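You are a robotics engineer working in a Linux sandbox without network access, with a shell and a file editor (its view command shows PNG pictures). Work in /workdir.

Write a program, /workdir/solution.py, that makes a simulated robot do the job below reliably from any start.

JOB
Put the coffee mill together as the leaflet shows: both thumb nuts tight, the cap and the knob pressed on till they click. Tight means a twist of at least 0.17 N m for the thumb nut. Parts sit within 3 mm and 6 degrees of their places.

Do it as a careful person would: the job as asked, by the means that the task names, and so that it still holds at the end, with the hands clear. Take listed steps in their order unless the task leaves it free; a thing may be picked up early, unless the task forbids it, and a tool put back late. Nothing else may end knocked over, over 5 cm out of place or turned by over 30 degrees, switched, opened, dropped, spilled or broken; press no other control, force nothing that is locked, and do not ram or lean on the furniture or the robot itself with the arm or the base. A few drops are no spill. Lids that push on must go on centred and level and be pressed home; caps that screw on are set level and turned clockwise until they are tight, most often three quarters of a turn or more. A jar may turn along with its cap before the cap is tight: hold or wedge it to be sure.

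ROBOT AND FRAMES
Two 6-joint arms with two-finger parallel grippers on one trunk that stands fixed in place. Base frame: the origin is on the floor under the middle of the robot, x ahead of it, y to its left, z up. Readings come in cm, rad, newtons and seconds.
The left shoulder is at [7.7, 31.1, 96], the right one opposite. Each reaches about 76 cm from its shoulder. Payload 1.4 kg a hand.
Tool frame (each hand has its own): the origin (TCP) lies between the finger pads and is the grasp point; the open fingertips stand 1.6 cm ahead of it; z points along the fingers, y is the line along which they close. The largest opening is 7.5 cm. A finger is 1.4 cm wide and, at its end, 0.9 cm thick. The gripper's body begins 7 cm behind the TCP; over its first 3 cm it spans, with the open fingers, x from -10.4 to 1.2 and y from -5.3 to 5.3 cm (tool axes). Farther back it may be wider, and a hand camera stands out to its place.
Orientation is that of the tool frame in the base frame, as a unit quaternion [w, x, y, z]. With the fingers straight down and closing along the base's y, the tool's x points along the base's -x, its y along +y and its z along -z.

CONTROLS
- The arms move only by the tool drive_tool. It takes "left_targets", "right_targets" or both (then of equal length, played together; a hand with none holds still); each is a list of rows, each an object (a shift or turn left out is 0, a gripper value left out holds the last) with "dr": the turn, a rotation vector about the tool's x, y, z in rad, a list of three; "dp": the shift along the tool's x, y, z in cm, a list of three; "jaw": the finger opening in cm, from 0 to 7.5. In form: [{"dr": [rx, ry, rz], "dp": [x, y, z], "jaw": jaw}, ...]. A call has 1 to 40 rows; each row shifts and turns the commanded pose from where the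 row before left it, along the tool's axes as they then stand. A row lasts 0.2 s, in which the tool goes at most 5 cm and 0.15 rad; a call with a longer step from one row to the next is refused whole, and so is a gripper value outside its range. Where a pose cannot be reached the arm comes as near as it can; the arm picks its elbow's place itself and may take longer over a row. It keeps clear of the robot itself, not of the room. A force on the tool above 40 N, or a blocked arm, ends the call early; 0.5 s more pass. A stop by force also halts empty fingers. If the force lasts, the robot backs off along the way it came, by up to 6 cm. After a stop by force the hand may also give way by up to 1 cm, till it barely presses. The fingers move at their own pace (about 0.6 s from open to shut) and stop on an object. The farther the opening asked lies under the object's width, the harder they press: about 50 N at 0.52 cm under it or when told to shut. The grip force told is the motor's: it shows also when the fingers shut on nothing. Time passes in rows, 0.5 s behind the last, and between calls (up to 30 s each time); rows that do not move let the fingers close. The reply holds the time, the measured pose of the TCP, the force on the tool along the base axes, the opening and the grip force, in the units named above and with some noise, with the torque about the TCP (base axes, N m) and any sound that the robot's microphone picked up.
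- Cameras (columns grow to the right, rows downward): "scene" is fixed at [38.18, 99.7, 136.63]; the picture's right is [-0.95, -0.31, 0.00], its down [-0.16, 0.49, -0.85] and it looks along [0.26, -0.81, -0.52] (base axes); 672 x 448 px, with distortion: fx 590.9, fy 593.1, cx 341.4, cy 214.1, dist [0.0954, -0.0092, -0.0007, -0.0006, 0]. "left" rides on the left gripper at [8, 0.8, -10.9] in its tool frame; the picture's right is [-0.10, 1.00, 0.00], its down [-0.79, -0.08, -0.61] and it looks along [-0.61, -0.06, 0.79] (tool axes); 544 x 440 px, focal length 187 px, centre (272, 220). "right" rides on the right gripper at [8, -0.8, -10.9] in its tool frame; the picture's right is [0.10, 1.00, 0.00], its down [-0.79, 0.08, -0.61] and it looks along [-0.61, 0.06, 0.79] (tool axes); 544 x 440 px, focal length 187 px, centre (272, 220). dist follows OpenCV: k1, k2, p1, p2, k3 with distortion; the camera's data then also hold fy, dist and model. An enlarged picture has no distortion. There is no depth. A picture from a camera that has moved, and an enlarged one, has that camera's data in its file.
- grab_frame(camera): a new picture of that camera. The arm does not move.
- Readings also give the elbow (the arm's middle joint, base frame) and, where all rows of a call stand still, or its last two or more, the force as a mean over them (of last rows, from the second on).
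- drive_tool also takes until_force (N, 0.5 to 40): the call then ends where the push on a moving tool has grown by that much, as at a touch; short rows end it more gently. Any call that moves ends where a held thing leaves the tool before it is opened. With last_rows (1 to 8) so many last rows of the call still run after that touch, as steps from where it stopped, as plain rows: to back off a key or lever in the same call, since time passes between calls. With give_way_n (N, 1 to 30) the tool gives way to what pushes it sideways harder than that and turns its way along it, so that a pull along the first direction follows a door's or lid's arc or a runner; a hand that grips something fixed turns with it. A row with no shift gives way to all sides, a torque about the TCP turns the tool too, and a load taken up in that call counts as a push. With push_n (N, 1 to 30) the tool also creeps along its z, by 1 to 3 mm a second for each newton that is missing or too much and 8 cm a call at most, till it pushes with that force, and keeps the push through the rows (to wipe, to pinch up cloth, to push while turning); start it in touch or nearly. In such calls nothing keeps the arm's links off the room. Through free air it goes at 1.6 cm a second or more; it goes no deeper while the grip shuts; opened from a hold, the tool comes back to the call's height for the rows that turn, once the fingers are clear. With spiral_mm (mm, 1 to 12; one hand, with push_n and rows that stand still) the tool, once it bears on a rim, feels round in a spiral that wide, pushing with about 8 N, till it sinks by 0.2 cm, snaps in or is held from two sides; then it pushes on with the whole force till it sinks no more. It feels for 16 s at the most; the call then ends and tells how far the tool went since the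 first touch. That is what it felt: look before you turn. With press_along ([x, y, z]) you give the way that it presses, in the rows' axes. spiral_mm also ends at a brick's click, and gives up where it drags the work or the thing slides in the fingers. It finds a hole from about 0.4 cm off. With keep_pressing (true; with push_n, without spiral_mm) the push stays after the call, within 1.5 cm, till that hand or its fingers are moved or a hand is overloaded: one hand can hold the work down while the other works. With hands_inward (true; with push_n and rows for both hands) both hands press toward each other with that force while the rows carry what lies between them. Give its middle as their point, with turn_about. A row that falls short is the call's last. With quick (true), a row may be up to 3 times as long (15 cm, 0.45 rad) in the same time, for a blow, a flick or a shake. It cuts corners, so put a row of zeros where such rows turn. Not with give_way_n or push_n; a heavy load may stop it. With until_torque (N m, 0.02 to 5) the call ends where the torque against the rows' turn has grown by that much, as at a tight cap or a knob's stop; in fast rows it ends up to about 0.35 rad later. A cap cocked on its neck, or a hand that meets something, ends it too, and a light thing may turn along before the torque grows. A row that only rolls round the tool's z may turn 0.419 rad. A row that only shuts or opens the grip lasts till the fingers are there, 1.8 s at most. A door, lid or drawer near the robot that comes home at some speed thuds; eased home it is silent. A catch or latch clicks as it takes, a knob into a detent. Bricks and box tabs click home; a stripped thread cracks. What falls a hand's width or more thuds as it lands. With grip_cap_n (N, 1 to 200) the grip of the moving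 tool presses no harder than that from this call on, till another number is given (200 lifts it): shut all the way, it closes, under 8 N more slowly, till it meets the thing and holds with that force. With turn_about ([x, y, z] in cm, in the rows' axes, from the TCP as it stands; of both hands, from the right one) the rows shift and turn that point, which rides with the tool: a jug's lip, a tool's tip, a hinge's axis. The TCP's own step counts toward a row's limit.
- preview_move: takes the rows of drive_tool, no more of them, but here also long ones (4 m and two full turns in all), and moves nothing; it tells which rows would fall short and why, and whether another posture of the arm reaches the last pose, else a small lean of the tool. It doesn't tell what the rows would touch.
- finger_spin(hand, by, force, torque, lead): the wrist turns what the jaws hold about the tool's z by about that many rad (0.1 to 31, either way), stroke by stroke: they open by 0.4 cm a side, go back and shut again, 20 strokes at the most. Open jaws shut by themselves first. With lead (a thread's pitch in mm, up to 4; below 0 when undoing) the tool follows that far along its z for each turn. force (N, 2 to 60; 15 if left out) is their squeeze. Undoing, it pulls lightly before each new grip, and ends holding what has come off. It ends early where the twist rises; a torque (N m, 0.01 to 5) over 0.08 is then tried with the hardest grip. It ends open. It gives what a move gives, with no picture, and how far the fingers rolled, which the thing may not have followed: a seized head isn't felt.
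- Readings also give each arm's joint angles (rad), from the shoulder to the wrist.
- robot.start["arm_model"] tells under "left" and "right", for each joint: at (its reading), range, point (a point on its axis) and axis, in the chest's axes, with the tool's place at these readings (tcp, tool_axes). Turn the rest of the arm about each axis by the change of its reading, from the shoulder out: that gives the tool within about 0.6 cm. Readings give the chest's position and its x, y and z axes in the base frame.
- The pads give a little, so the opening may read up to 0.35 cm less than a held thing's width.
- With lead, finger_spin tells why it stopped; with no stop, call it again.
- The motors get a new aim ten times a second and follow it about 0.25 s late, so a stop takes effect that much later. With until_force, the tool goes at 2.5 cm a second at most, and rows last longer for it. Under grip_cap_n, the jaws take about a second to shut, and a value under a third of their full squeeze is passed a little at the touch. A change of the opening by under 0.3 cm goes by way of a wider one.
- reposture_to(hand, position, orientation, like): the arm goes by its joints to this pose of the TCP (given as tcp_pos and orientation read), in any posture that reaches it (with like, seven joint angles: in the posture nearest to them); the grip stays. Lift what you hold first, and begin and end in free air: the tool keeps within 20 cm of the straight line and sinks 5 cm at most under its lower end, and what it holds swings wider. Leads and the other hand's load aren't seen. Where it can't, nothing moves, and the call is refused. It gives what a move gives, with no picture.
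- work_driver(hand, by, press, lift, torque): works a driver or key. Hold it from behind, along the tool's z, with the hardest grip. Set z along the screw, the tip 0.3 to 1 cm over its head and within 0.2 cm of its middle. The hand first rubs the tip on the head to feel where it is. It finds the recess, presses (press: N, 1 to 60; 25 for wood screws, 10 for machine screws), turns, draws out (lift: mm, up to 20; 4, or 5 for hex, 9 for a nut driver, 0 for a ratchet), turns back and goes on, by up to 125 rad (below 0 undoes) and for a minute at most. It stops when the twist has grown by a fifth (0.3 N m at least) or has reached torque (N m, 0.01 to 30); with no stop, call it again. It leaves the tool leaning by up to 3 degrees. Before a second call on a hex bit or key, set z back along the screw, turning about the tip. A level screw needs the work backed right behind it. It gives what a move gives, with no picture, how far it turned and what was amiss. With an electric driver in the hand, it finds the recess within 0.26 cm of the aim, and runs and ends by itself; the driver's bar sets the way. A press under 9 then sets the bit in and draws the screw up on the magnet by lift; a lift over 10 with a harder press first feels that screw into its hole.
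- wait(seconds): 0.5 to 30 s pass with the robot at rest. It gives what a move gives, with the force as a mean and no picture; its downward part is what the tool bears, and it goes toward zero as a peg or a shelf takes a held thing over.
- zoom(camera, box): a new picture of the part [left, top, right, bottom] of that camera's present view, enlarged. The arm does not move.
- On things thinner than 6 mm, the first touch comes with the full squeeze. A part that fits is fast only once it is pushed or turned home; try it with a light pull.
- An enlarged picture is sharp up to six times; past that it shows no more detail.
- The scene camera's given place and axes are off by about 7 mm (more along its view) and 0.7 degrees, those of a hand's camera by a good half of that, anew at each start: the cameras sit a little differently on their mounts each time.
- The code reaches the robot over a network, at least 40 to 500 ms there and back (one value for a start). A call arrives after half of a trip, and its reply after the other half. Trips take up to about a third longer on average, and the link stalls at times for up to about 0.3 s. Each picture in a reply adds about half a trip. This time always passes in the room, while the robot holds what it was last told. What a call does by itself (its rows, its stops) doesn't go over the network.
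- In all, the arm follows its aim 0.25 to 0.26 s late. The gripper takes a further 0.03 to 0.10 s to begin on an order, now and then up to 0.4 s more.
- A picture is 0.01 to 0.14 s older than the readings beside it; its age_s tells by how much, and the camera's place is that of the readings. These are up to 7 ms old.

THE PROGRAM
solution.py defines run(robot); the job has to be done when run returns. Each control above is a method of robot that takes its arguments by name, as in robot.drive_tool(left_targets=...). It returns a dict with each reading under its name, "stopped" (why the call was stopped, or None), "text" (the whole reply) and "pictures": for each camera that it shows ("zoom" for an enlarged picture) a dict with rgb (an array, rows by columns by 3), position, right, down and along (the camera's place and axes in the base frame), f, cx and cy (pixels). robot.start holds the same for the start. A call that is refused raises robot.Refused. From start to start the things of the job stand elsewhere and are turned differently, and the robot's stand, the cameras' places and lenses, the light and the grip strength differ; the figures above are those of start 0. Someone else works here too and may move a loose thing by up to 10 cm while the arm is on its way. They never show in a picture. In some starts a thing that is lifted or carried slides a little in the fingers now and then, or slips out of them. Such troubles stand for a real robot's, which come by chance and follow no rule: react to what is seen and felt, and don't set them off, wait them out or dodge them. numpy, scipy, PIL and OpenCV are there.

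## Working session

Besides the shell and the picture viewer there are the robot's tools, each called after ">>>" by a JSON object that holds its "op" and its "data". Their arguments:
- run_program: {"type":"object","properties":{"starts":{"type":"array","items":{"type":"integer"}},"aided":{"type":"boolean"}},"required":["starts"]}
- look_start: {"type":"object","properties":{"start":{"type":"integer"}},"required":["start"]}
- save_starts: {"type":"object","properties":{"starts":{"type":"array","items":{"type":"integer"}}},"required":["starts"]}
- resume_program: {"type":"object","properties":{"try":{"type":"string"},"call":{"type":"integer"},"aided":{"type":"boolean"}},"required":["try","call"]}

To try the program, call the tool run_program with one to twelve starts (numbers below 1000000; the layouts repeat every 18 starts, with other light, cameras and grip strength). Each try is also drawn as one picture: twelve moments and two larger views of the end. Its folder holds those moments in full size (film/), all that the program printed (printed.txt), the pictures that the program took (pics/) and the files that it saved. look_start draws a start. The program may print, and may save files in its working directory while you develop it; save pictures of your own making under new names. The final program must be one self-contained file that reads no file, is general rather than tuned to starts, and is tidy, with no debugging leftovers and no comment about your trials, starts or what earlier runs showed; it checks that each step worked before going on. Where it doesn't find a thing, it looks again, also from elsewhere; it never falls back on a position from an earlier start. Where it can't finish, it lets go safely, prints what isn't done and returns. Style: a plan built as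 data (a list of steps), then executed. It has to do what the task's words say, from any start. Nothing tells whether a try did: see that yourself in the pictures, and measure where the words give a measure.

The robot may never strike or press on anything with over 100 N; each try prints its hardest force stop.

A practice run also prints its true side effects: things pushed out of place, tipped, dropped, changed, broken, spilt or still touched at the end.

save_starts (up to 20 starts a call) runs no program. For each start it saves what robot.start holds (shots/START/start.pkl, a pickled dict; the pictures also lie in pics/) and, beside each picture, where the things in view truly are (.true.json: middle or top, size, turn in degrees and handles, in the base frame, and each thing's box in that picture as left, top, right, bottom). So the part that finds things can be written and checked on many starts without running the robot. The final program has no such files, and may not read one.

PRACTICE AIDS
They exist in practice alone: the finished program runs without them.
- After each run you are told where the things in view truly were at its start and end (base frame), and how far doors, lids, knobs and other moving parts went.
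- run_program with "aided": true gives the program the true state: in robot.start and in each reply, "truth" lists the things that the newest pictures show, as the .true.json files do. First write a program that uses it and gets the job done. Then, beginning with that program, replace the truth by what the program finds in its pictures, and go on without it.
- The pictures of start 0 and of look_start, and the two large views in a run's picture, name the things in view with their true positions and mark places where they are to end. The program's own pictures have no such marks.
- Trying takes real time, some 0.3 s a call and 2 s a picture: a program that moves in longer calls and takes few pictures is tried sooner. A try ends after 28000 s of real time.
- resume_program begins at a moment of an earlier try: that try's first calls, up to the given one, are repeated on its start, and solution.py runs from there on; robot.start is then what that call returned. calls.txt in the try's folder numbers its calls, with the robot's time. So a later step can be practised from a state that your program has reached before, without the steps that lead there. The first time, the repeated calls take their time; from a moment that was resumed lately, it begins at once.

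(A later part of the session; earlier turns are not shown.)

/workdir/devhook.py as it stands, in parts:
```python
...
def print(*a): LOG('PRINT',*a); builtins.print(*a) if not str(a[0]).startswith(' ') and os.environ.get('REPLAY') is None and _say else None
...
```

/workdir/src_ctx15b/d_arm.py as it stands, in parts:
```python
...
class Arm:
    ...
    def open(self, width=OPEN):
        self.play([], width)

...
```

>>> {"op": "run_program", "data": {"starts": [149,150,151,152,153,154,155,156,157,158,159,160]}}

```text
start 149: the program ran to its end; ended at 1896 s after 1231 calls; force stops 0; side effects: none; picture: runs/041_start149/film.png
truly, at the start (base frame, cm): coffee mill middle [52.2, 11.8, 79.6], turned -94.0 degrees; grounds cup middle [41.0, 41.9, 76.6], turned -90.0 degrees; mill spindle middle [59.3, 28.3, 81.4], turned -90.0 degrees; cone burr middle [49.8, 28.4, 76.3], turned -90.0 degrees; coil spring middle [51.8, 37.4, 75.7], turned -90.0 degrees; ring burr middle [39.8, 28.4, 76.0], turned -90.0 degrees; bean hopper middle [58.0, -12.1, 77.2], turned -88.0 degrees; hopper cover middle [47.8, -7.5, 75.5], turned -88.0 degrees; setting ring middle [38.5, -24.1, 75.1], turned -88.0 degrees; mill crank middle [38.1, -14.4, 76.8], turned -88.0 degrees; thumb nut middle [58.4, 43.8, 75.3], turned -90.0 degrees; thumb nut middle [58.3, 37.3, 75.3], turned -90.0 degrees; spindle cap middle [48.1, -15.0, 75.3], turned -88.0 degrees; crank knob middle [48.4, -22.0, 76.3], turned -88.0 degrees; crank tray middle [48.1, -14.5, 74.9], turned -88.0 degrees; duster middle [42.4, 62.4, 74.7]
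truly, at the end (base frame, cm): coffee mill middle [52.2, 11.9, 79.6], turned -94.0 degrees; grounds cup middle [49.6, 12.0, 77.5], turned -94.0 degrees; bean hopper middle [52.1, 11.8, 86.2], turned -94.0 degrees; hopper cover middle [52.1, 11.7, 89.4], turned -66.0 degrees; setting ring middle [52.1, 11.6, 91.1], turned -51.0 degrees; mill crank middle [51.7, 8.0, 92.9], turned -95.0 degrees; thumb nut middle [52.6, 17.8, 84.7], turned 151.0 degrees; thumb nut middle [51.7, 5.9, 84.7], turned -141.0 degrees; spindle cap middle [52.0, 11.5, 93.8], turned -66.0 degrees; crank knob middle [51.4, 4.3, 94.0], turned -57.0 degrees; burr tray middle [48.3, 35.4, 75.1], turned -90.0 degrees; duster middle [42.4, 62.4, 74.7]; crank tray middle [48.1, -14.5, 74.9], turned -88.0 degrees
The mill is put together.

start 150: the program ran to its end; ended at 1829 s after 1124 calls; force stops 0; side effects: none; picture: runs/041_start150/film.png
truly, at the start (base frame, cm): coffee mill middle [54.9, 4.8, 79.6], turned -117.0 degrees; grounds cup middle [46.3, 41.3, 76.6], turned -91.0 degrees; mill spindle middle [64.4, 27.6, 81.4], turned -91.0 degrees; cone burr middle [54.9, 27.7, 76.3], turned -91.0 degrees; coil spring middle [57.0, 36.7, 75.7], turned -91.0 degrees; ring burr middle [44.9, 27.8, 76.0], turned -91.0 degrees; bean hopper middle [64.4, -20.1, 77.2], turned -85.0 degrees; hopper cover middle [54.0, -16.0, 75.5], turned -85.0 degrees; setting ring middle [45.5, -33.1, 75.1], turned -85.0 degrees; mill crank middle [44.7, -23.4, 76.8], turned -85.0 degrees; thumb nut middle [63.6, 43.1, 75.3], turned -91.0 degrees; thumb nut middle [63.5, 36.6, 75.3], turned -91.0 degrees; spindle cap middle [54.7, -23.5, 75.3], turned -85.0 degrees; crank knob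 middle [55.3, -30.5, 76.3], turned -85.0 degrees; duster middle [47.4, 57.4, 74.7]; burr tray middle [53.5, 34.7, 75.1], turned -91.0 degrees
truly, at the end (base frame, cm): coffee mill middle [54.9, 4.8, 79.6], turned -117.0 degrees; grounds cup middle [52.6, 5.9, 77.5], turned -117.0 degrees; bean hopper middle [54.8, 4.7, 86.2], turned -116.0 degrees; hopper cover middle [54.8, 4.7, 89.4], turned -80.0 degrees; setting ring middle [54.8, 4.6, 91.1], turned 7.0 degrees; mill crank middle [52.9, 1.5, 92.9], turned -121.0 degrees; thumb nut middle [52.2, -0.5, 84.7], turned -110.0 degrees; thumb nut middle [57.6, 10.2, 84.7], turned 145.0 degrees; spindle cap middle [54.7, 4.5, 93.8], turned -72.0 degrees; crank knob middle [51.0, -1.7, 94.0], turned -49.0 degrees; duster middle [47.4, 57.4, 74.7]; burr tray middle [53.5, 34.7, 75.1], turned -91.0 degrees; crank tray middle [54.7, -23.0, 74.9], turned -85.0 degrees
fit hopper cover: the hopper cover is not where it was
The mill is put together.

start 151: the program ran to its end; ended at 2221 s after 1226 calls; force stops 0; side effects: none; picture: runs/041_start151/film.png
truly, at the start (base frame, cm): coffee mill middle [55.1, 9.2, 79.6], turned -100.0 degrees; grounds cup middle [45.8, 40.9, 76.6], turned -89.0 degrees; mill spindle middle [64.3, 27.6, 81.4], turned -89.0 degrees; cone burr middle [54.8, 27.5, 76.3], turned -89.0 degrees; coil spring middle [56.7, 36.5, 75.7], turned -89.0 degrees; ring burr middle [44.8, 27.4, 76.0], turned -89.0 degrees; bean hopper middle [64.4, -20.8, 77.2], turned -90.0 degrees; hopper cover middle [54.4, -15.9, 75.5], turned -90.0 degrees; setting ring middle [44.4, -32.1, 75.1], turned -90.0 degrees; mill crank middle [44.4, -22.4, 76.8], turned -90.0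 degrees; thumb nut middle [63.2, 43.1, 75.3], turned -89.0 degrees; thumb nut middle [63.2, 36.6, 75.3], turned -89.0 degrees; spindle cap middle [54.4, -23.4, 75.3], turned -90.0 degrees; crank knob middle [54.4, -30.4, 76.3], turned -90.0 degrees; duster middle [47.4, 57.4, 74.7]; burr tray middle [53.2, 34.5, 75.1], turned -89.0 degrees
truly, at the end (base frame, cm): coffee mill middle [55.2, 9.2, 79.6], turned -100.0 degrees; grounds cup middle [52.6, 9.6, 77.5], turned -100.0 degrees; bean hopper middle [55.1, 9.1, 86.2], turned -101.0 degrees; hopper cover middle [55.0, 9.0, 89.4], turned -71.0 degrees; setting ring middle [55.0, 9.0, 91.1], turned -87.0 degrees; mill crank middle [54.2, 5.5, 92.9], turned -103.0 degrees; thumb nut middle [56.2, 15.1, 84.7], turned 145.0 degrees; thumb nut middle [54.1, 3.3, 84.7], turned -68.0 degrees; spindle cap middle [55.0, 8.9, 93.8], turned -60.0 degrees; crank knob middle [53.4, 1.8, 94.0], turned -10.0 degrees; duster middle [47.4, 57.4, 74.7]; burr tray middle [53.2, 34.5, 75.1], turned -89.0 degrees; crank tray middle [54.4, -22.9, 74.9], turned -90.0 degrees
fit thumb nut: the fingers did not get hold of the thumb nut
fit thumb nut: the thumb nut is not where it was
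press_on crank knob: the part slipped out of the right hand
The mill is put together.

start 152: the program ran to its end; ended at 1719 s after 1017 calls; force stops 0; side effects: none; picture: runs/041_start152/film.png
truly, at the start (base frame, cm): coffee mill middle [52.8, 3.4, 79.6], turned -98.0 degrees; grounds cup middle [47.2, 38.2, 76.6], turned -81.0 degrees; mill spindle middle [67.5, 27.8, 81.4], turned -81.0 degrees; cone burr middle [58.1, 26.3, 76.3], turned -81.0 degrees; coil spring middle [58.6, 35.5, 75.7], turned -81.0 degrees; ring burr middle [48.2, 24.7, 76.0], turned -81.0 degrees; bean hopper middle [63.6, -19.3, 77.2], turned -89.0 degrees; hopper cover middle [53.5, -14.4, 75.5], turned -89.0 degrees; setting ring middle [43.7, -30.7, 75.1], turned -89.0 degrees; mill crank middle [43.6, -21.0, 76.8], turned -89.0 degrees; thumb nut middle [64.0, 42.9, 75.3], turned -81.0 degrees; thumb nut middle [65.0, 36.5, 75.3], turned -81.0 degrees; spindle cap middle [53.6, -21.9, 75.3], turned -89.0 degrees; crank knob middle [53.7, -28.9, 76.3], turned -89.0 degrees; duster middle [47.4, 57.4, 74.7]; burr tray middle [55.5, 32.9, 75.1], turned -81.0 degrees
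truly, at the end (base frame, cm): coffee mill middle [52.8, 3.4, 79.6], turned -98.0 degrees; grounds cup middle [50.3, 3.8, 77.5], turned -98.0 degrees; bean hopper middle [52.7, 3.4, 86.2], turned -98.0 degrees; hopper cover middle [52.7, 3.3, 89.4], turned -66.0 degrees; setting ring middle [52.7, 3.3, 91.1], turned 23.0 degrees; mill crank middle [52.2, -0.3, 92.9], turned -98.0 degrees; thumb nut middle [51.9, -2.5, 84.7], turned -78.0 degrees; thumb nut middle [53.6, 9.4, 84.7], turned -170.0 degrees; spindle cap middle [52.7, 3.2, 93.8], turned -63.0 degrees; crank knob middle [51.7, -4.0, 94.0], turned -63.0 degrees; duster middle [47.4, 57.4, 74.7]; burr tray middle [55.5, 33.0, 75.1], turned -81.0 degrees; crank tray middle [53.6, -21.4, 74.9], turned -89.0 degrees
The mill is put together.

start 153: the program ran to its end; ended at 2023 s after 1172 calls; force stops 0; side effects: none; picture: runs/041_start153/film.png
truly, at the start (base frame, cm): coffee mill middle [51.3, 11.3, 79.6], turned -83.0 degrees; grounds cup middle [43.2, 45.2, 76.6], turned -89.0 degrees; mill spindle middle [61.8, 32.0, 81.4], turned -89.0 degrees; cone burr middle [52.3, 31.9, 76.3], turned -89.0 degrees; coil spring middle [54.1, 40.9, 75.7], turned -89.0 degrees; ring burr middle [42.3, 31.7, 76.0], turned -89.0 degrees; bean hopper middle [60.9, -16.4, 77.2], turned -92.0 degrees; hopper cover middle [51.1, -11.0, 75.5], turned -92.0 degrees; setting ring middle [40.5, -26.8, 75.1], turned -92.0 degrees; mill crank middle [40.8, -17.1, 76.8], turned -92.0 degrees; thumb nut middle [60.5, 47.5, 75.3], turned -89.0 degrees; thumb nut middle [60.6, 41.0, 75.3], turned -89.0 degrees; spindle cap middle [50.8, -18.5, 75.3], turned -92.0 degrees; crank knob middle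 [50.5, -25.5, 76.3], turned -92.0 degrees; burr tray middle [50.6, 38.8, 75.1], turned -89.0 degrees
truly, at the end (base frame, cm): coffee mill middle [51.3, 11.3, 79.6], turned -83.0 degrees; grounds cup middle [48.7, 11.0, 77.5], turned -83.0 degrees; bean hopper middle [51.3, 11.4, 86.2], turned -83.0 degrees; hopper cover middle [51.3, 11.3, 89.4], turned -73.0 degrees; setting ring middle [51.3, 11.3, 91.1], turned -12.0 degrees; mill crank middle [51.8, 7.8, 92.9], turned -83.0 degrees; thumb nut middle [50.6, 17.3, 84.7], turned 144.0 degrees; thumb nut middle [52.0, 5.4, 84.7], turned -91.0 degrees; spindle cap middle [51.3, 11.3, 93.8], turned -54.0 degrees; crank knob middle [52.3, 4.0, 94.1], turned -47.0 degrees; burr tray middle [50.6, 38.8, 75.1], turned -89.0 degrees; duster middle [42.4, 62.4, 74.7]; crank tray middle [50.8, -18.0, 74.9], turned -92.0 degrees
fit ring burr: the part slipped out of the left hand
fit thumb nut: the part slipped out of the left hand
fit thumb nut: the thumb nut is not where it was
fit setting ring: the part slipped out of the left hand
The mill is put together.

start 154: the program ran to its end; ended at 1974 s after 1068 calls; force stops 0; side effects: none; picture: runs/041_start154/film.png
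truly, at the start (base frame, cm): coffee mill middle [51.5, 14.0, 79.6], turned -78.0 degrees; grounds cup middle [40.8, 46.7, 76.6], turned -89.0 degrees; mill spindle middle [59.4, 33.6, 81.4], turned -89.0 degrees; cone burr middle [49.9, 33.4, 76.3], turned -89.0 degrees; coil spring middle [51.7, 42.5, 75.7], turned -89.0 degrees; ring burr middle [39.9, 33.2, 76.0], turned -89.0 degrees; bean hopper middle [62.7, -14.2, 77.2], turned -93.0 degrees; hopper cover middle [53.0, -8.8, 75.5], turned -93.0 degrees; setting ring middle [42.3, -24.5, 75.1], turned -93.0 degrees; mill crank middle [42.7, -14.8, 76.8], turned -93.0 degrees; thumb nut middle [58.1, 49.1, 75.3], turned -89.0 degrees; thumb nut middle [58.2, 42.6, 75.3], turned -89.0 degrees; spindle cap middle [52.6, -16.3, 75.3], turned -93.0 degrees; crank knob middle [52.3, -23.2, 76.3], turned -93.0 degrees; duster middle [42.4, 62.4, 74.7]; burr tray middle [48.3, 40.4, 75.1], turned -89.0 degrees
truly, at the end (base frame, cm): coffee mill middle [51.5, 14.0, 79.6], turned -79.0 degrees; grounds cup middle [48.9, 13.5, 77.5], turned -79.0 degrees; bean hopper middle [51.4, 14.0, 86.2], turned -79.0 degrees; hopper cover middle [51.4, 14.0, 89.4], turned -75.0 degrees; setting ring middle [51.4, 13.9, 91.1], turned -46.0 degrees; mill crank middle [52.0, 10.4, 92.9], turned -81.0 degrees; thumb nut middle [52.6, 8.1, 84.7], turned -147.0 degrees; thumb nut middle [50.3, 19.8, 84.7], turned 165.0 degrees; spindle cap middle [51.4, 13.9, 93.8], turned -75.0 degrees; crank knob middle [52.6, 6.7, 94.1], turned -58.0 degrees; burr tray middle [48.3, 40.4, 75.1], turned -89.0 degrees; duster middle [42.4, 62.4, 74.7]; crank tray middle [52.6, -15.8, 74.9], turned -93.0 degrees
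The mill is put together.

start 155: the program ran to its end; ended at 1856 s after 1180 calls; force stops 0; side effects: none; picture: runs/041_start155/film.png
truly, at the start (base frame, cm): coffee mill middle [52.1, 14.8, 79.6], turned -93.0 degrees; grounds cup middle [41.8, 45.4, 76.6], turned -89.0 degrees; mill spindle middle [60.3, 32.1, 81.4], turned -89.0 degrees; cone burr middle [50.8, 32.0, 76.3], turned -89.0 degrees; coil spring middle [52.7, 41.0, 75.7], turned -89.0 degrees; ring burr middle [40.8, 31.9, 76.0], turned -89.0 degrees; bean hopper middle [62.2, -15.5, 77.2], turned -88.0 degrees; hopper cover middle [52.0, -10.8, 75.5], turned -88.0 degrees; setting ring middle [42.5, -27.3, 75.1], turned -88.0 degrees; mill crank middle [42.2, -17.6, 76.8], turned -88.0 degrees; thumb nut middle [59.1, 47.5, 75.3], turned -89.0 degrees; thumb nut middle [59.2, 41.0, 75.3], turned -89.0 degrees; spindle cap middle [52.2, -18.3, 75.3], turned -88.0 degrees; crank knob middle [52.4, -25.3, 76.3], turned -88.0 degrees; duster middle [42.4, 62.4, 74.7]; burr tray middle [49.2, 38.9, 75.1], turned -89.0 degrees
truly, at the end (base frame, cm): coffee mill middle [52.1, 14.8, 79.6], turned -93.0 degrees; grounds cup middle [49.6, 14.9, 77.5], turned -93.0 degrees; bean hopper middle [52.2, 14.8, 86.2], turned -92.0 degrees; hopper cover middle [52.2, 14.7, 89.4], turned -65.0 degrees; setting ring middle [52.2, 14.7, 91.1], turned -50.0 degrees; mill crank middle [52.1, 11.1, 92.9], turned -92.0 degrees; thumb nut middle [52.4, 20.8, 84.7], turned 149.0 degrees; thumb nut middle [51.9, 8.8, 84.7], turned -158.0 degrees; spindle cap middle [52.3, 14.7, 93.8], turned -58.0 degrees; crank knob middle [52.0, 7.4, 94.0], turned -45.0 degrees; burr tray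 middle [49.2, 39.0, 75.1], turned -89.0 degrees; duster middle [42.4, 62.4, 74.7]; crank tray middle [52.2, -17.8, 74.9], turned -88.0 degrees
fit ring burr: the ring burr is not where it was
The mill is put together.

start 156: the program ran to its end; ended at 1645 s after 1106 calls; force stops 0; side effects: none; picture: runs/041_start156/film.png
truly, at the start (base frame, cm): coffee mill middle [51.2, 16.5, 79.6], turned -72.0 degrees; grounds cup middle [43.6, 50.3, 76.6], turned -91.0 degrees; mill spindle middle [61.8, 36.5, 81.4], turned -91.0 degrees; cone burr middle [52.3, 36.7, 76.3], turned -91.0 degrees; coil spring middle [54.4, 45.6, 75.7], turned -91.0 degrees; ring burr middle [42.3, 36.8, 76.0], turned -91.0 degrees; bean hopper middle [62.1, -11.1, 77.2], turned -95.0 degrees; hopper cover middle [52.6, -5.3, 75.5], turned -95.0 degrees; setting ring middle [41.2, -20.6, 75.1], turned -95.0 degrees; mill crank middle [42.1, -10.9, 76.8], turned -95.0 degrees; thumb nut middle [61.0, 52.0, 75.3], turned -91.0 degrees; thumb nut middle [60.9, 45.5, 75.3], turned -91.0 degrees; spindle cap middle [51.9, -12.8, 75.3], turned -95.0 degrees; crank knob middle [51.3, -19.7, 76.3], turned -95.0 degrees; duster middle [42.4, 67.4, 74.7]; burr tray middle [50.9, 43.7, 75.1], turned -91.0 degrees
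truly, at the end (base frame, cm): coffee mill middle [51.2, 16.5, 79.6], turned -72.0 degrees; grounds cup middle [48.7, 15.7, 77.5], turned -72.0 degrees; bean hopper middle [51.1, 16.4, 86.2], turned -72.0 degrees; hopper cover middle [51.1, 16.3, 89.4], turned -64.0 degrees; setting ring middle [51.1, 16.3, 91.1], turned -33.0 degrees; mill crank middle [52.1, 12.9, 92.9], turned -73.0 degrees; thumb nut middle [49.3, 22.2, 84.7], turned 156.0 degrees; thumb nut middle [53.1, 10.8, 84.7], turned -142.0 degrees; spindle cap middle [51.1, 16.2, 93.8], turned -67.0 degrees; crank knob middle [53.2, 9.2, 94.0], turned -78.0 degrees; burr tray middle [50.9, 43.7, 75.1], turned -91.0 degrees; duster middle [42.4, 67.4, 74.7]; crank tray middle [52.0, -12.3, 74.9], turned -95.0 degrees
The mill is put together.

start 157: the program ran to its end; ended at 1097 s after 697 calls; force stops 0; side effects: none; picture: runs/041_start157/film.png
truly, at the start (base frame, cm): coffee mill middle [50.8, 14.5, 79.6], turned -90.0 degrees; grounds cup middle [43.2, 46.6, 76.6], turned -90.0 degrees; mill spindle middle [61.6, 33.1, 81.4], turned -90.0 degrees; cone burr middle [52.1, 33.1, 76.3], turned -90.0 degrees; coil spring middle [54.1, 42.1, 75.7], turned -90.0 degrees; ring burr middle [42.1, 33.0, 76.0], turned -90.0 degrees; bean hopper middle [60.2, -16.3, 77.2], turned -92.0 degrees; hopper cover middle [50.4, -11.0, 75.5], turned -92.0 degrees; setting ring middle [39.8, -26.8, 75.1], turned -92.0 degrees; mill crank middle [40.2, -17.1, 76.8], turned -92.0 degrees; thumb nut middle [60.5, 48.6, 75.3], turned -90.0 degrees; thumb nut middle [60.6, 42.1, 75.3], turned -90.0 degrees; spindle cap middle [50.1, -18.5, 75.3], turned -92.0 degrees; crank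 knob middle [49.9, -25.5, 76.3], turned -92.0 degrees; duster middle [42.4, 62.4, 74.7]; burr tray middle [50.6, 40.1, 75.1], turned -90.0 degrees
truly, at the end (base frame, cm): coffee mill middle [50.8, 14.5, 79.6], turned -90.0 degrees; grounds cup middle [48.3, 14.4, 77.5], turned -90.0 degrees; mill spindle middle [50.8, 14.5, 87.0], turned -88.0 degrees; cone burr middle [50.8, 14.5, 84.0], turned -88.0 degrees; coil spring middle [38.5, -8.9, 75.3], turned -172.0 degrees; ring burr middle [50.8, 14.5, 83.4], turned -90.0 degrees; bean hopper middle [60.2, -16.3, 77.2], turned -92.0 degrees; hopper cover middle [50.4, -11.0, 75.5], turned -92.0 degrees; setting ring middle [39.8, -26.8, 75.1], turned -92.0 degrees; mill crank middle [40.2, -17.1, 76.8], turned -92.0 degrees; thumb nut middle [60.5, 48.6, 75.3], turned -90.0 degrees; thumb nut middle [60.6, 42.1, 75.3], turned -90.0 degrees; spindle cap middle [50.1, -18.5, 75.3], turned -92.0 degrees; crank knob middle [49.9, -25.5, 76.3], turned -92.0 degrees; burr tray middle [50.6, 40.1, 75.1], turned -90.0 degrees; duster middle [42.4, 62.4, 74.7]
fit coil spring: the part slipped out of the left hand
fit coil spring: the coil spring is not where it was
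fit coil spring: the left arm does not reach that far
fit coil spring: the coil spring is not where it was
fit coil spring: the coil spring is not where it was
fit coil spring: the coil spring is nowhere to be seen
fit coil spring: the coil spring is nowhere to be seen
fit coil spring: the coil spring is nowhere to be seen
Not done: fit coil spring, fit hopper, fit thumb nut, tighten thumb nut, fit thumb nut, tighten thumb nut, fit hopper cover, fit setting ring, fit crank, press_on spindle cap, press_on crank knob

start 158: the program ran to its end; ended at 1837 s after 1176 calls; force stops 0; side effects: none; picture: runs/041_start158/film.png
truly, at the start (base frame, cm): coffee mill middle [52.6, 8.5, 79.6], turned -91.0 degrees; grounds cup middle [47.4, 41.7, 76.6], turned -94.0 degrees; mill spindle middle [64.8, 27.0, 81.4], turned -94.0 degrees; cone burr middle [55.4, 27.6, 76.3], turned -94.0 degrees; coil spring middle [58.0, 36.4, 75.7], turned -94.0 degrees; ring burr middle [45.4, 28.3, 76.0], turned -94.0 degrees; bean hopper middle [66.7, -22.3, 77.2], turned -106.0 degrees; hopper cover middle [58.5, -14.7, 75.5], turned -106.0 degrees; setting ring middle [44.3, -27.4, 75.1], turned -106.0 degrees; mill crank middle [47.1, -18.1, 76.8], turned -106.0 degrees; thumb nut middle [64.9, 42.5, 75.3], turned -94.0 degrees; thumb nut middle [64.4, 36.0, 75.3], turned -94.0 degrees; spindle cap middle [56.4, -21.9, 75.3], turned -106.0 degrees; crank knob middle [54.4, -28.6, 76.3], turned -106.0 degrees; duster middle [47.4, 57.4, 74.7]; burr tray middle [54.3, 34.7, 75.1], turned -94.0 degrees
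truly, at the end (base frame, cm): coffee mill middle [52.6, 8.5, 79.6], turned -91.0 degrees; grounds cup middle [50.1, 8.5, 77.5], turned -91.0 degrees; ring burr middle [52.6, 8.5, 83.4], turned -91.0 degrees; bean hopper middle [52.7, 8.5, 86.2], turned -91.0 degrees; hopper cover middle [52.7, 8.4, 89.4], turned -82.0 degrees; setting ring middle [52.7, 8.4, 91.1], turned -90.0 degrees; mill crank middle [52.6, 4.8, 92.9], turned -91.0 degrees; thumb nut middle [52.7, 14.5, 84.7], turned 151.0 degrees; thumb nut middle [52.5, 2.5, 84.7], turned -129.0 degrees; spindle cap middle [52.7, 8.4, 93.8], turned -73.0 degrees; crank knob middle [52.5, 1.1, 94.0], turned -70.0 degrees; duster middle [47.4, 57.4, 74.7]; burr tray middle [54.3, 34.7, 75.1], turned -94.0 degrees; crank tray middle [56.7, -21.4, 74.9], turned -106.0 degrees
fit crank: the crank is not where it was
press_on spindle cap: the part slipped out of the right hand
The mill is put together.

start 159: the program ran to its end; ended at 1846 s after 1147 calls; force stops 0; side effects: none; picture: runs/041_start159/film.png
truly, at the start (base frame, cm): coffee mill middle [52.7, 4.5, 79.6], turned -80.0 degrees; grounds cup middle [46.4, 37.3, 76.6], turned -92.0 degrees; mill spindle middle [64.3, 23.3, 81.4], turned -92.0 degrees; cone burr middle [54.9, 23.6, 76.3], turned -92.0 degrees; coil spring middle [57.1, 32.5, 75.7], turned -92.0 degrees; ring burr middle [44.9, 23.9, 76.0], turned -92.0 degrees; bean hopper middle [64.4, -19.8, 77.2], turned -81.0 degrees; hopper cover middle [53.7, -16.4, 75.5], turned -81.0 degrees; setting ring middle [46.3, -33.9, 75.1], turned -81.0 degrees; mill crank middle [44.9, -24.3, 76.8], turned -81.0 degrees; thumb nut middle [63.8, 38.8, 75.3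], turned -92.0 degrees; thumb nut middle [63.6, 32.3, 75.3], turned -92.0 degrees; spindle cap middle [54.9, -23.8, 75.3], turned -81.0 degrees; crank knob middle [56.0, -30.7, 76.3], turned -81.0 degrees; duster middle [47.4, 57.4, 74.7]; burr tray middle [53.6, 30.6, 75.1], turned -92.0 degrees
truly, at the end (base frame, cm): coffee mill middle [52.7, 4.4, 79.6], turned -80.0 degrees; grounds cup middle [50.2, 3.9, 77.5], turned -80.0 degrees; bean hopper middle [52.6, 4.4, 86.2], turned -80.0 degrees; hopper cover middle [52.6, 4.3, 89.4], turned -56.0 degrees; setting ring middle [52.6, 4.3, 91.1], turned -11.0 degrees; mill crank middle [53.2, 0.8, 92.9], turned -79.0 degrees; thumb nut middle [51.7, 10.3, 84.7], turned 150.0 degrees; thumb nut middle [53.7, -1.5, 84.7], turned 55.0 degrees; spindle cap middle [52.5, 4.2, 93.8], turned -39.0 degrees; crank knob middle [53.9, -2.9, 94.0], turned -51.0 degrees; duster middle [47.4, 57.4, 74.7]; burr tray middle [53.6, 30.6, 75.1], turned -92.0 degrees; crank tray middle [54.9, -23.7, 74.9], turned -80.0 degrees
fit thumb nut: the part slipped out of the right hand
fit thumb nut: the part slipped out of the left hand
fit thumb nut: no hand can stand the thumb nut up
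fit thumb nut: the fingers did not get hold of the thumb nut
fit thumb nut: the thumb nut is not where it was
The mill is put together.

start 160: the program ran to its end; ended at 1741 s after 1102 calls; force stops 0; side effects: none; picture: runs/041_start160/film.png
truly, at the start (base frame, cm): coffee mill middle [53.5, 2.9, 79.6], turned -91.0 degrees; grounds cup middle [46.3, 36.4, 76.6], turned -81.0 degrees; mill spindle middle [66.6, 26.0, 81.4], turned -81.0 degrees; cone burr middle [57.2, 24.5, 76.3], turned -81.0 degrees; coil spring middle [57.8, 33.7, 75.7], turned -81.0 degrees; ring burr middle [47.4, 22.9, 76.0], turned -81.0 degrees; bean hopper middle [63.6, -20.3, 77.2], turned -84.0 degrees; hopper cover middle [53.2, -16.3, 75.5], turned -84.0 degrees; setting ring middle [44.8, -33.4, 75.1], turned -84.0 degrees; mill crank middle [43.9, -23.8, 76.8], turned -84.0 degrees; thumb nut middle [63.2, 41.1, 75.3], turned -81.0 degrees; thumb nut middle [64.2, 34.7, 75.3], turned -81.0 degrees; spindle cap middle [53.9, -23.8, 75.3], turned -84.0 degrees; crank knob middle [54.6, -30.7, 76.3], turned -84.0 degrees; duster middle [47.4, 57.4, 74.7]; burr tray middle [54.6, 31.2, 75.1], turned -81.0 degrees
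truly, at the end (base frame, cm): coffee mill middle [53.4, 2.8, 79.6], turned -92.0 degrees; grounds cup middle [50.9, 2.9, 77.5], turned -92.0 degrees; bean hopper middle [53.5, 2.8, 86.2], turned -92.0 degrees; hopper cover middle [53.5, 2.8, 89.4], turned -74.0 degrees; setting ring middle [53.5, 2.8, 91.1], turned -15.0 degrees; mill crank middle [53.3, -0.8, 92.9], turned -93.0 degrees; thumb nut middle [53.3, -3.2, 84.7], turned -73.0 degrees; thumb nut middle [53.6, 8.8, 84.7], turned 172.0 degrees; spindle cap middle [53.4, 2.7, 93.8], turned -41.0 degrees; crank knob middle [53.0, -4.6, 94.0], turned -53.0 degrees; duster middle [47.4, 57.4, 74.7]; burr tray middle [54.6, 31.2, 75.1], turned -81.0 degrees; crank tray middle [53.9, -23.3, 74.9], turned -84.0 degrees
The mill is put together.
```

```bash
cd /workdir; cp solution.py solution_041.py; ls runs/041_start157 runs/041_start157/film; ls runs/041_start157/pics | wc -l; tail -120 runs/041_start157/calls.txt | cut -c1-200
```

```text
runs/041_start157:
calls.txt
film
film.png
pics
printed.txt
solution.py

runs/041_start157/film:
00_0s.png
01_44s.png
02_84s.png
03_122s.png
04_185s.png
05_268s.png
06_339s.png
07_478s.png
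08_660s.png
09_816s.png
10_958s.png
11_1097s.png
922
578 902.7 s zoom
579 906.3 s zoom
580 907.1 s zoom
581 908.0 s zoom
582 909.5 s zoom
583 909.9 s zoom
584 914.3 s drive_tool
585 914.6 s grab_frame
586 915.0 s zoom
587 919.3 s zoom
588 920.2 s zoom
589 921.6 s zoom
590 925.7 s drive_tool
591 925.9 s grab_frame
592 926.4 s zoom
593 929.6 s zoom
594 930.3 s zoom
595 930.9 s zoom
596 931.8 s zoom
597 933.2 s zoom
598 933.6 s zoom
599 938.7 s drive_tool
600 939.0 s grab_frame
601 939.5 s zoom
602 940.3 s zoom
603 943.4 s zoom
604 944.2 s zoom
605 949.5 s drive_tool
606 949.7 s grab_frame
607 950.3 s zoom
608 953.8 s zoom
609 958.0 s drive_tool
610 958.2 s grab_frame
611 958.7 s zoom
612 962.5 s zoom
613 963.3 s zoom
614 964.6 s zoom
615 965.0 s zoom
616 967.6 s reposture_to
617 970.6 s drive_tool
618 970.8 s grab_frame
619 971.3 s zoom
620 972.3 s zoom
621 975.7 s zoom
622 976.4 s zoom
623 977.2 s zoom
624 978.0 s zoom
625 979.5 s zoom
626 979.9 s zoom
627 982.4 s reposture_to
628 985.2 s drive_tool
629 985.5 s grab_frame
630 986.0 s zoom
631 989.9 s zoom
632 991.4 s zoom
633 991.8 s zoom
634 996.0 s drive_tool
635 996.3 s grab_frame
636 996.9 s zoom
637 1000.2 s zoom
638 1001.0 s zoom
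639 1001.7 s zoom
640 1002.5 s zoom
641 1003.9 s zoom
642 1007.3 s drive_tool
643 1007.5 s grab_frame
644 1008.1 s zoom
645 1011.7 s zoom
646 1013.0 s zoom
647 1014.4 s zoom
648 1017.3 s drive_tool
649 1017.5 s grab_frame
650 1018.1 s zoom
651 1021.0 s zoom
652 1021.7 s zoom
653 1023.0 s zoom
654 1023.4 s zoom
655 1026.8 s drive_tool
656 1027.0 s grab_frame
657 1027.5 s zoom
658 1030.5 s zoom
659 1031.3 s zoom
660 1032.9 s zoom
661 1033.9 s zoom
662 1036.9 s drive_tool
663 1037.1 s grab_frame
664 1037.7 s zoom
665 1040.7 s zoom
666 1041.6 s zoom
667 1042.4 s zoom
668 1044.0 s zoom
669 1044.4 s zoom
670 1048.5 s drive_tool
671 1048.8 s grab_frame
672 1049.2 s zoom
673 1053.1 s zoom
674 1053.8 s zoom
675 1054.7 s zoom
676 1055.9 s zoom
677 1058.5 s reposture_to
678 1061.4 s drive_tool
679 1061.7 s grab_frame
680 1062.2 s zoom
681 1065.2 s zoom
682 1065.9 s zoom
683 1066.5 s zoom
684 1067.3 s zoom
685 1068.9 s zoom
686 1071.3 s reposture_to
687 1074.3 s drive_tool
688 1074.6 s grab_frame
689 1075.2 s zoom
690 1076.0 s zoom
691 1079.5 s zoom
692 1080.3 s zoom
693 1084.9 s drive_tool
694 1085.1 s grab_frame
695 1085.6 s zoom
696 1091.4 s drive_tool
697 1096.5 s drive_tool
```

View /workdir/runs/041_start157/film.png

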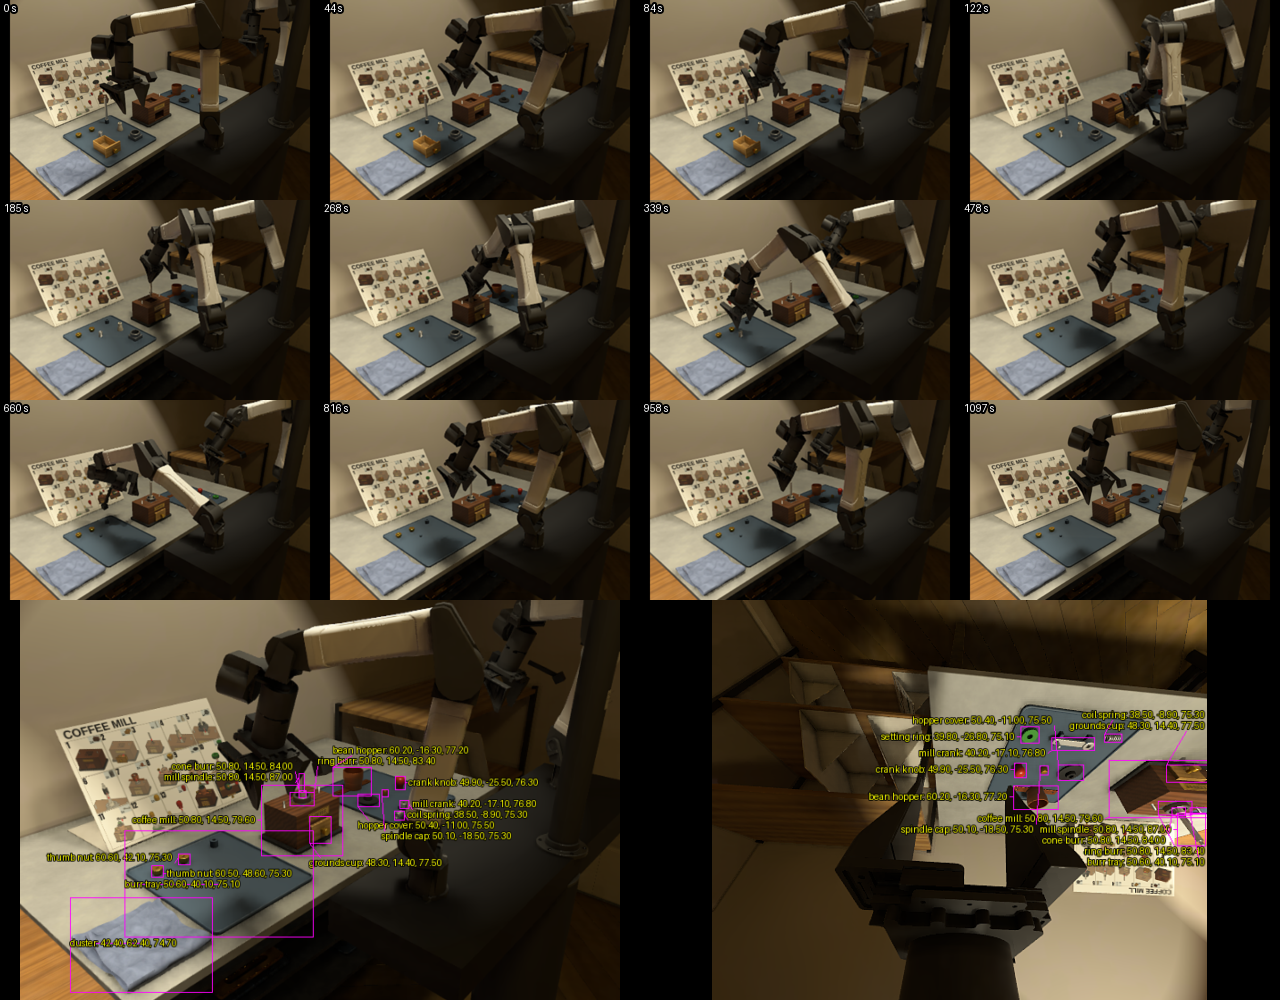

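```bash
cd /workdir; python - <<'E'
from PIL import Image
ims=[]
for s in [149,150,151,152,153,154,155,156,158,159,160]:
    import glob
    f=sorted(glob.glob(f'runs/041_start{s}/film/*.png'))[-1]
    im=Image.open(f); print(s,im.size,f)
    w,h=im.size
    ims.append(im.crop((int(w*.25),int(h*.25),int(w*.75),int(h*.75))).resize((448,299),Image.LANCZOS))
M=Image.new('RGB',(448*4,299*3))
for i,im in enumerate(ims): M.paste(im,((i%4)*448,(i//4)*299))
M.save('/tmp/ends041.png')
E
cat src/h_scout.py
```

```text
149 (640, 400) runs/041_start149/film/11_1896s.png
150 (640, 400) runs/041_start150/film/11_1829s.png
151 (640, 400) runs/041_start151/film/11_2221s.png
152 (640, 400) runs/041_start152/film/11_1719s.png
153 (640, 400) runs/041_start153/film/11_2023s.png
154 (640, 400) runs/041_start154/film/11_1974s.png
155 (640, 400) runs/041_start155/film/11_1856s.png
156 (640, 400) runs/041_start156/film/11_1645s.png
158 (640, 400) runs/041_start158/film/11_1837s.png
159 (640, 400) runs/041_start159/film/11_1846s.png
160 (640, 400) runs/041_start160/film/11_1741s.png


# ---------------------------------------------------------------- looking round

class Scout(Planner):
    """Takes the cameras to where they can find things."""

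    asides = 0, 25, -25     # degrees; each search begins from another of these sides

    def get_bearings(self):
        """Finds the cameras on the hands, then the mill, a tray on each side of it and the parts on the trays."""
        for arm in self.arms:
            side = np.sign(arm.base[1])
            views = [tool_pose((x, side * y, 101), -side * heading * DEG, tilt * DEG)
                     for x, y, heading, tilt in ((36, 22, 15, 25), (32, 26, 30, 32), (33, 15, 0, 32), (38, 32, 45, 25))]
            self.try_views(arm, views, lambda: (self.place_camera(arm), self.find_mill(arm)))
        for arm in self.arms:
            middle = self.beside_mill(arm)
            views = [self.viewpoint(arm, middle, arm.azimuth(middle) + aside * DEG, distance, 32, 30)
                     for aside, distance in ((0, 30), (25, 32), (-25, 32), (0, 24))]
            self.try_views(arm, views, lambda: self.find_tray(arm))
        self.look_round(lambda: not self.missing(), at_first=True)

    def try_views(self, arm, views, action):
        for attempt, view in enumerate(views, 1):
            try:
                self.travel(arm, view, OPEN)
                return action()
            except Trouble:
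                if attempt == len(views):
                    raise

    def missing(self):
        return [kind for kind in KINDS.values() for _ in range(kind.count - sum(part.kind is kind for part in self.parts))]

    def look_over(self, arm, middle, aside, at_first):
        """Searches the bench round a place for the parts whose places are not known. At first they all stand upright."""
        view = self.viewpoint(arm, middle, arm.azimuth(middle) + aside * DEG, 28, 31, 30)
        if size_of(gap_between(arm.T, view)) > 6:
            self.travel(arm, view, OPEN)
        self.orient(arm)
        picture = arm.picture(middle + 3 * UP, 17)
        picture.camera = Body("camera", None, arm.camera.world)
        for kind in self.missing():
            self.find_part(arm, kind, picture, middle, 17, at_first)

    def look_round(self, done, at_first=False):
        """Looks over the trays from several sides, then over the table round them, till done tells that it is enough."""
        places = [(arm, tray.place, aside) for aside in self.asides for arm, tray in zip(self.arms, self.trays)]
        self.asides = self.asides[1:] + self.asides[:1]
        if not at_first:
            places += [(arm, self.mill.place + (ahead, math.copysign(out, arm.base[1]), 0), 0)
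                       for ahead, out in ((-10, 8), (-8, 40), (10, 12)) for arm in self.arms]
        for place in places:
            if done():
                break
            with contextlib.suppress(Trouble):
                self.look_over(*place, at_first)

    def find(self, kind):
        """A loose part of the kind, looked for from more and more places if none is known."""
        def loose():
            return [part for part in self.parts if part.kind is kind and not part.seat]

        if not loose():
            self.look_round(loose)
        if not loose():
            raise Trouble(f"the {kind.name} is nowhere to be seen")
        return loose()[0]
```

View /tmp/ends041.png

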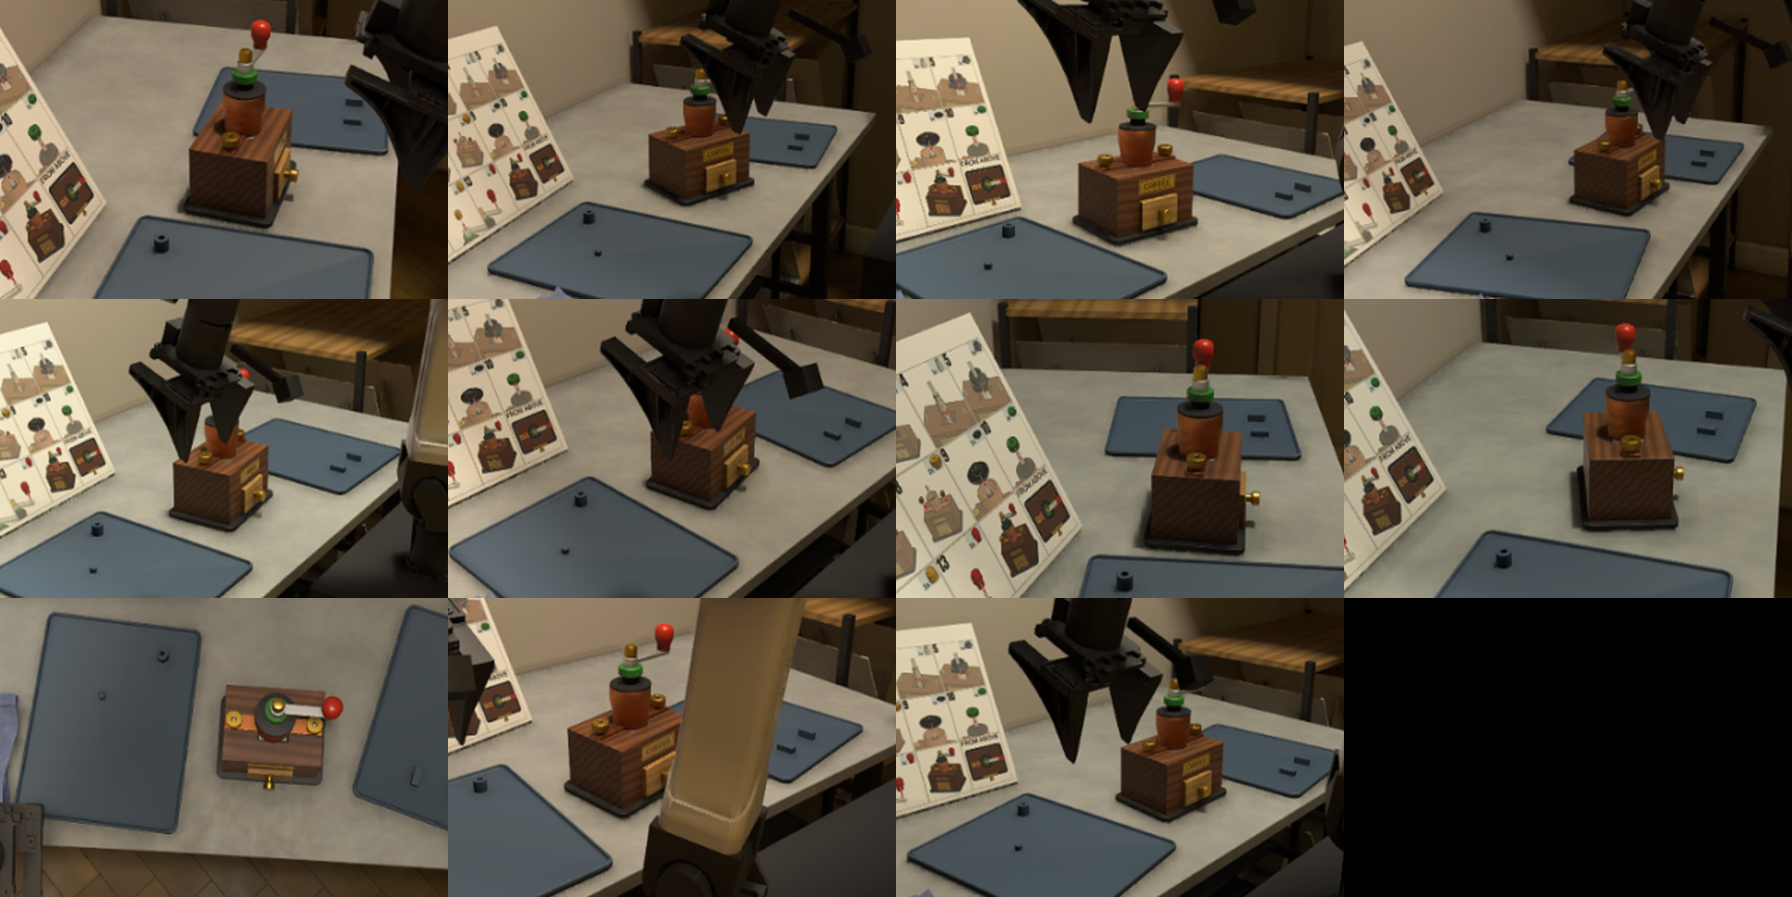

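```bash
cd /workdir; cat src/e_search.py; cat src/z_run.py
```

```text
# ---------------------------------------------------------------- finding things in a picture

def level_grid(middle, radius, step):
    a = np.arange(-radius, radius + 1e-6, step)
    return np.stack(np.meshgrid(a, a, [0.0]), -1).reshape(-1, 3) + middle


def hues(colours):
    return np.log((colours[..., [0, 2]] + 4) / (colours[..., 1:2] + 4))


def search(picture, shape, spots, turns, slack, others=(), keep=6):
    """The poses, among all spots and turns, at which the shape's edges find most support; the best first."""
    probe, found = Body("probe", shape), []
    cells = np.unique(np.floor((spots - spots.min(0)) / 14), axis=0, return_inverse=True)[1].ravel() if len(spots) else []
    for cell in set(cells):
        group = spots[cells == cell]
        middle = group[np.argmin(np.linalg.norm(group - group.mean(0), axis=1))]
        cloud = middle + shape.reach * np.vstack([level_grid(UP * z, 1, 0.25) for z in (0, 0.5, 1, 1.5, 2)])
        screens = [body for body in others if len(in_sight(picture.camera.place, cloud, [body])) < len(cloud)]
        for turn in turns:
            probe.T = shape.resting(middle, turn)
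            outline = Outline(picture, probe, screens, 70)
            if len(outline) > 12:
                scores = outline.scores(group - middle, slack)
                for _ in range(3):
                    best = np.argmax(scores)
                    found.append((scores[best], shifted(probe.T, group[best] - middle)))
                    scores[np.linalg.norm(group - group[best], axis=1) < 3 * slack] = 0
    chosen = []
    for _, T in sorted(found, key=lambda entry: -entry[0]):
        if len(chosen) < keep and all(size_of(gap_between(T, other), shape.reach) > 4 * slack for other in chosen):
            chosen.append(T)
    return chosen


def yaws(middle, span, step):
    """Turns about the vertical, in degrees."""
    return [rot(UP * angle * DEG) for angle in np.arange(middle - span / 2, middle + span / 2, step)]


def stances(lean, period, step):
    """Turns, about a step apart, that lean an axis by up to an angle toward all sides and roll it through a period."""
    return [leaning(heading, tip) @ rot(UP * roll) for tip in np.arange(step / 2, lean, step)
            for heading in np.arange(0, 2 * math.pi, step / math.sin(tip)) for roll in np.arange(0, period or step, step)]


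def in_sight(eye, points, screens):
    """Those of the points that none of the screens hides from the eye."""
    for screen in screens:
        back = inv(screen.world)
        points = points[~screen.shape.hides(apply(back, eye), apply(back, points))]
    return points


def share_in_sight(eye, part, screens):
    """How much of that side of a part which faces the eye is not hidden by other things."""
    facing = in_sight(eye, apply(part.world, part.kind.skin), [part])
    return len(in_sight(eye, facing, screens)) / max(len(facing), 1)


def colour_gap(picture, part, others):
    """How far the colour seen on a part is from that of its kind."""
    uv = picture.project(in_sight(picture.camera.place, apply(part.world, part.kind.skin), {part, *others}))
    uv = uv[picture.inside(uv)]
    if len(uv) < 5:
        return math.inf
    return part.kind.colour_gap(np.median(hues(picture.read(picture.smooth, uv[None])[0]), axis=0))


# ---------------------------------------------------------------- the plan

ATTEMPTS = 8


def build_plan():
    """The leaflet's pictures in their order, as (kind of step, seat)."""
    cup = Seat("grounds cup", "mill", (0, -5.5, 1.46), clear=8.6, mouth=8.6, loose=4.6, way=(0, 1, 0), nose=(0, 8.6, 1.8))
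    nuts = [Seat("thumb nut", "mill", (x, 0, 9.85), clear=1.37, mouth=1.37, loose=0.62) for x in (-STUD_X, STUD_X)]
    return [
        ("fit", cup),
        ("push_home", cup),
        ("fit", Seat("spindle", "mill", (0, 0, 6.1), clear=3.4, mouth=1.8)),
        ("fit", Seat("cone burr", "spindle", (0, 0, 2.12), clear=11.7, mouth=11.7, rock=6)),
        ("fit", Seat("ring burr", "mill", (0, 0, POCKET_FLOOR), clear=12.1, mouth=1.55, rock=3)),
        ("fit", Seat("coil spring", "spindle", (0, 0, 5.7), clear=8.1, mouth=8.1)),
        ("fit", Seat("hopper", "mill", (0, 0, MILL_TOP), clear=10.6, mouth=1.8, rock=1.5)),
        *[(action, nut) for nut in nuts for action in ("fit", "tighten")],
        ("fit", Seat("hopper cover", "spindle", (0, 0, 8.25), clear=5.55, mouth=5.55)),
        ("fit", Seat("setting ring", "spindle", (0, 0, 10.35), clear=3.45, mouth=3.45)),
        ("fit", Seat("crank", "spindle", (0, 0, 11.55), clear=2.25, mouth=2.25, rock=6)),
        ("press_on", Seat("spindle cap", "spindle", (0, 0, 12.85), clear=0.95, mouth=0.95, loose=0.25)),
        ("press_on", Seat("crank knob", "crank", (CRANK_PIN_X, 0, CRANK_BAR), clear=1.8, mouth=1.8, loose=0.25)),
    ]


def execute(bench, plan):
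    """Does the steps in their order, each in a few attempts at most, and strikes those that are done from the plan."""
    failures = 0
    while plan and failures < ATTEMPTS:
        action, seat = plan[0]
        try:
            getattr(bench, action)(seat)
            del plan[0]
            failures = 0
        except FAULTS as trouble:
            print(f"{action} {seat.part}: {trouble}")
            failures += 1
            with contextlib.suppress(*FAULTS):
                bench.recover(seat, trouble)


def run(robot):
    bench, plan = Assembler(robot), build_plan()
    try:
        bench.get_bearings()
        execute(bench, plan)
        bench.stand_down()
    except (Caught, *FAULTS) as trouble:
        print(trouble)
    print("Not done: " + ", ".join(f"{action} {seat.part}" for action, seat in plan) if plan else "The mill is put together.")
```

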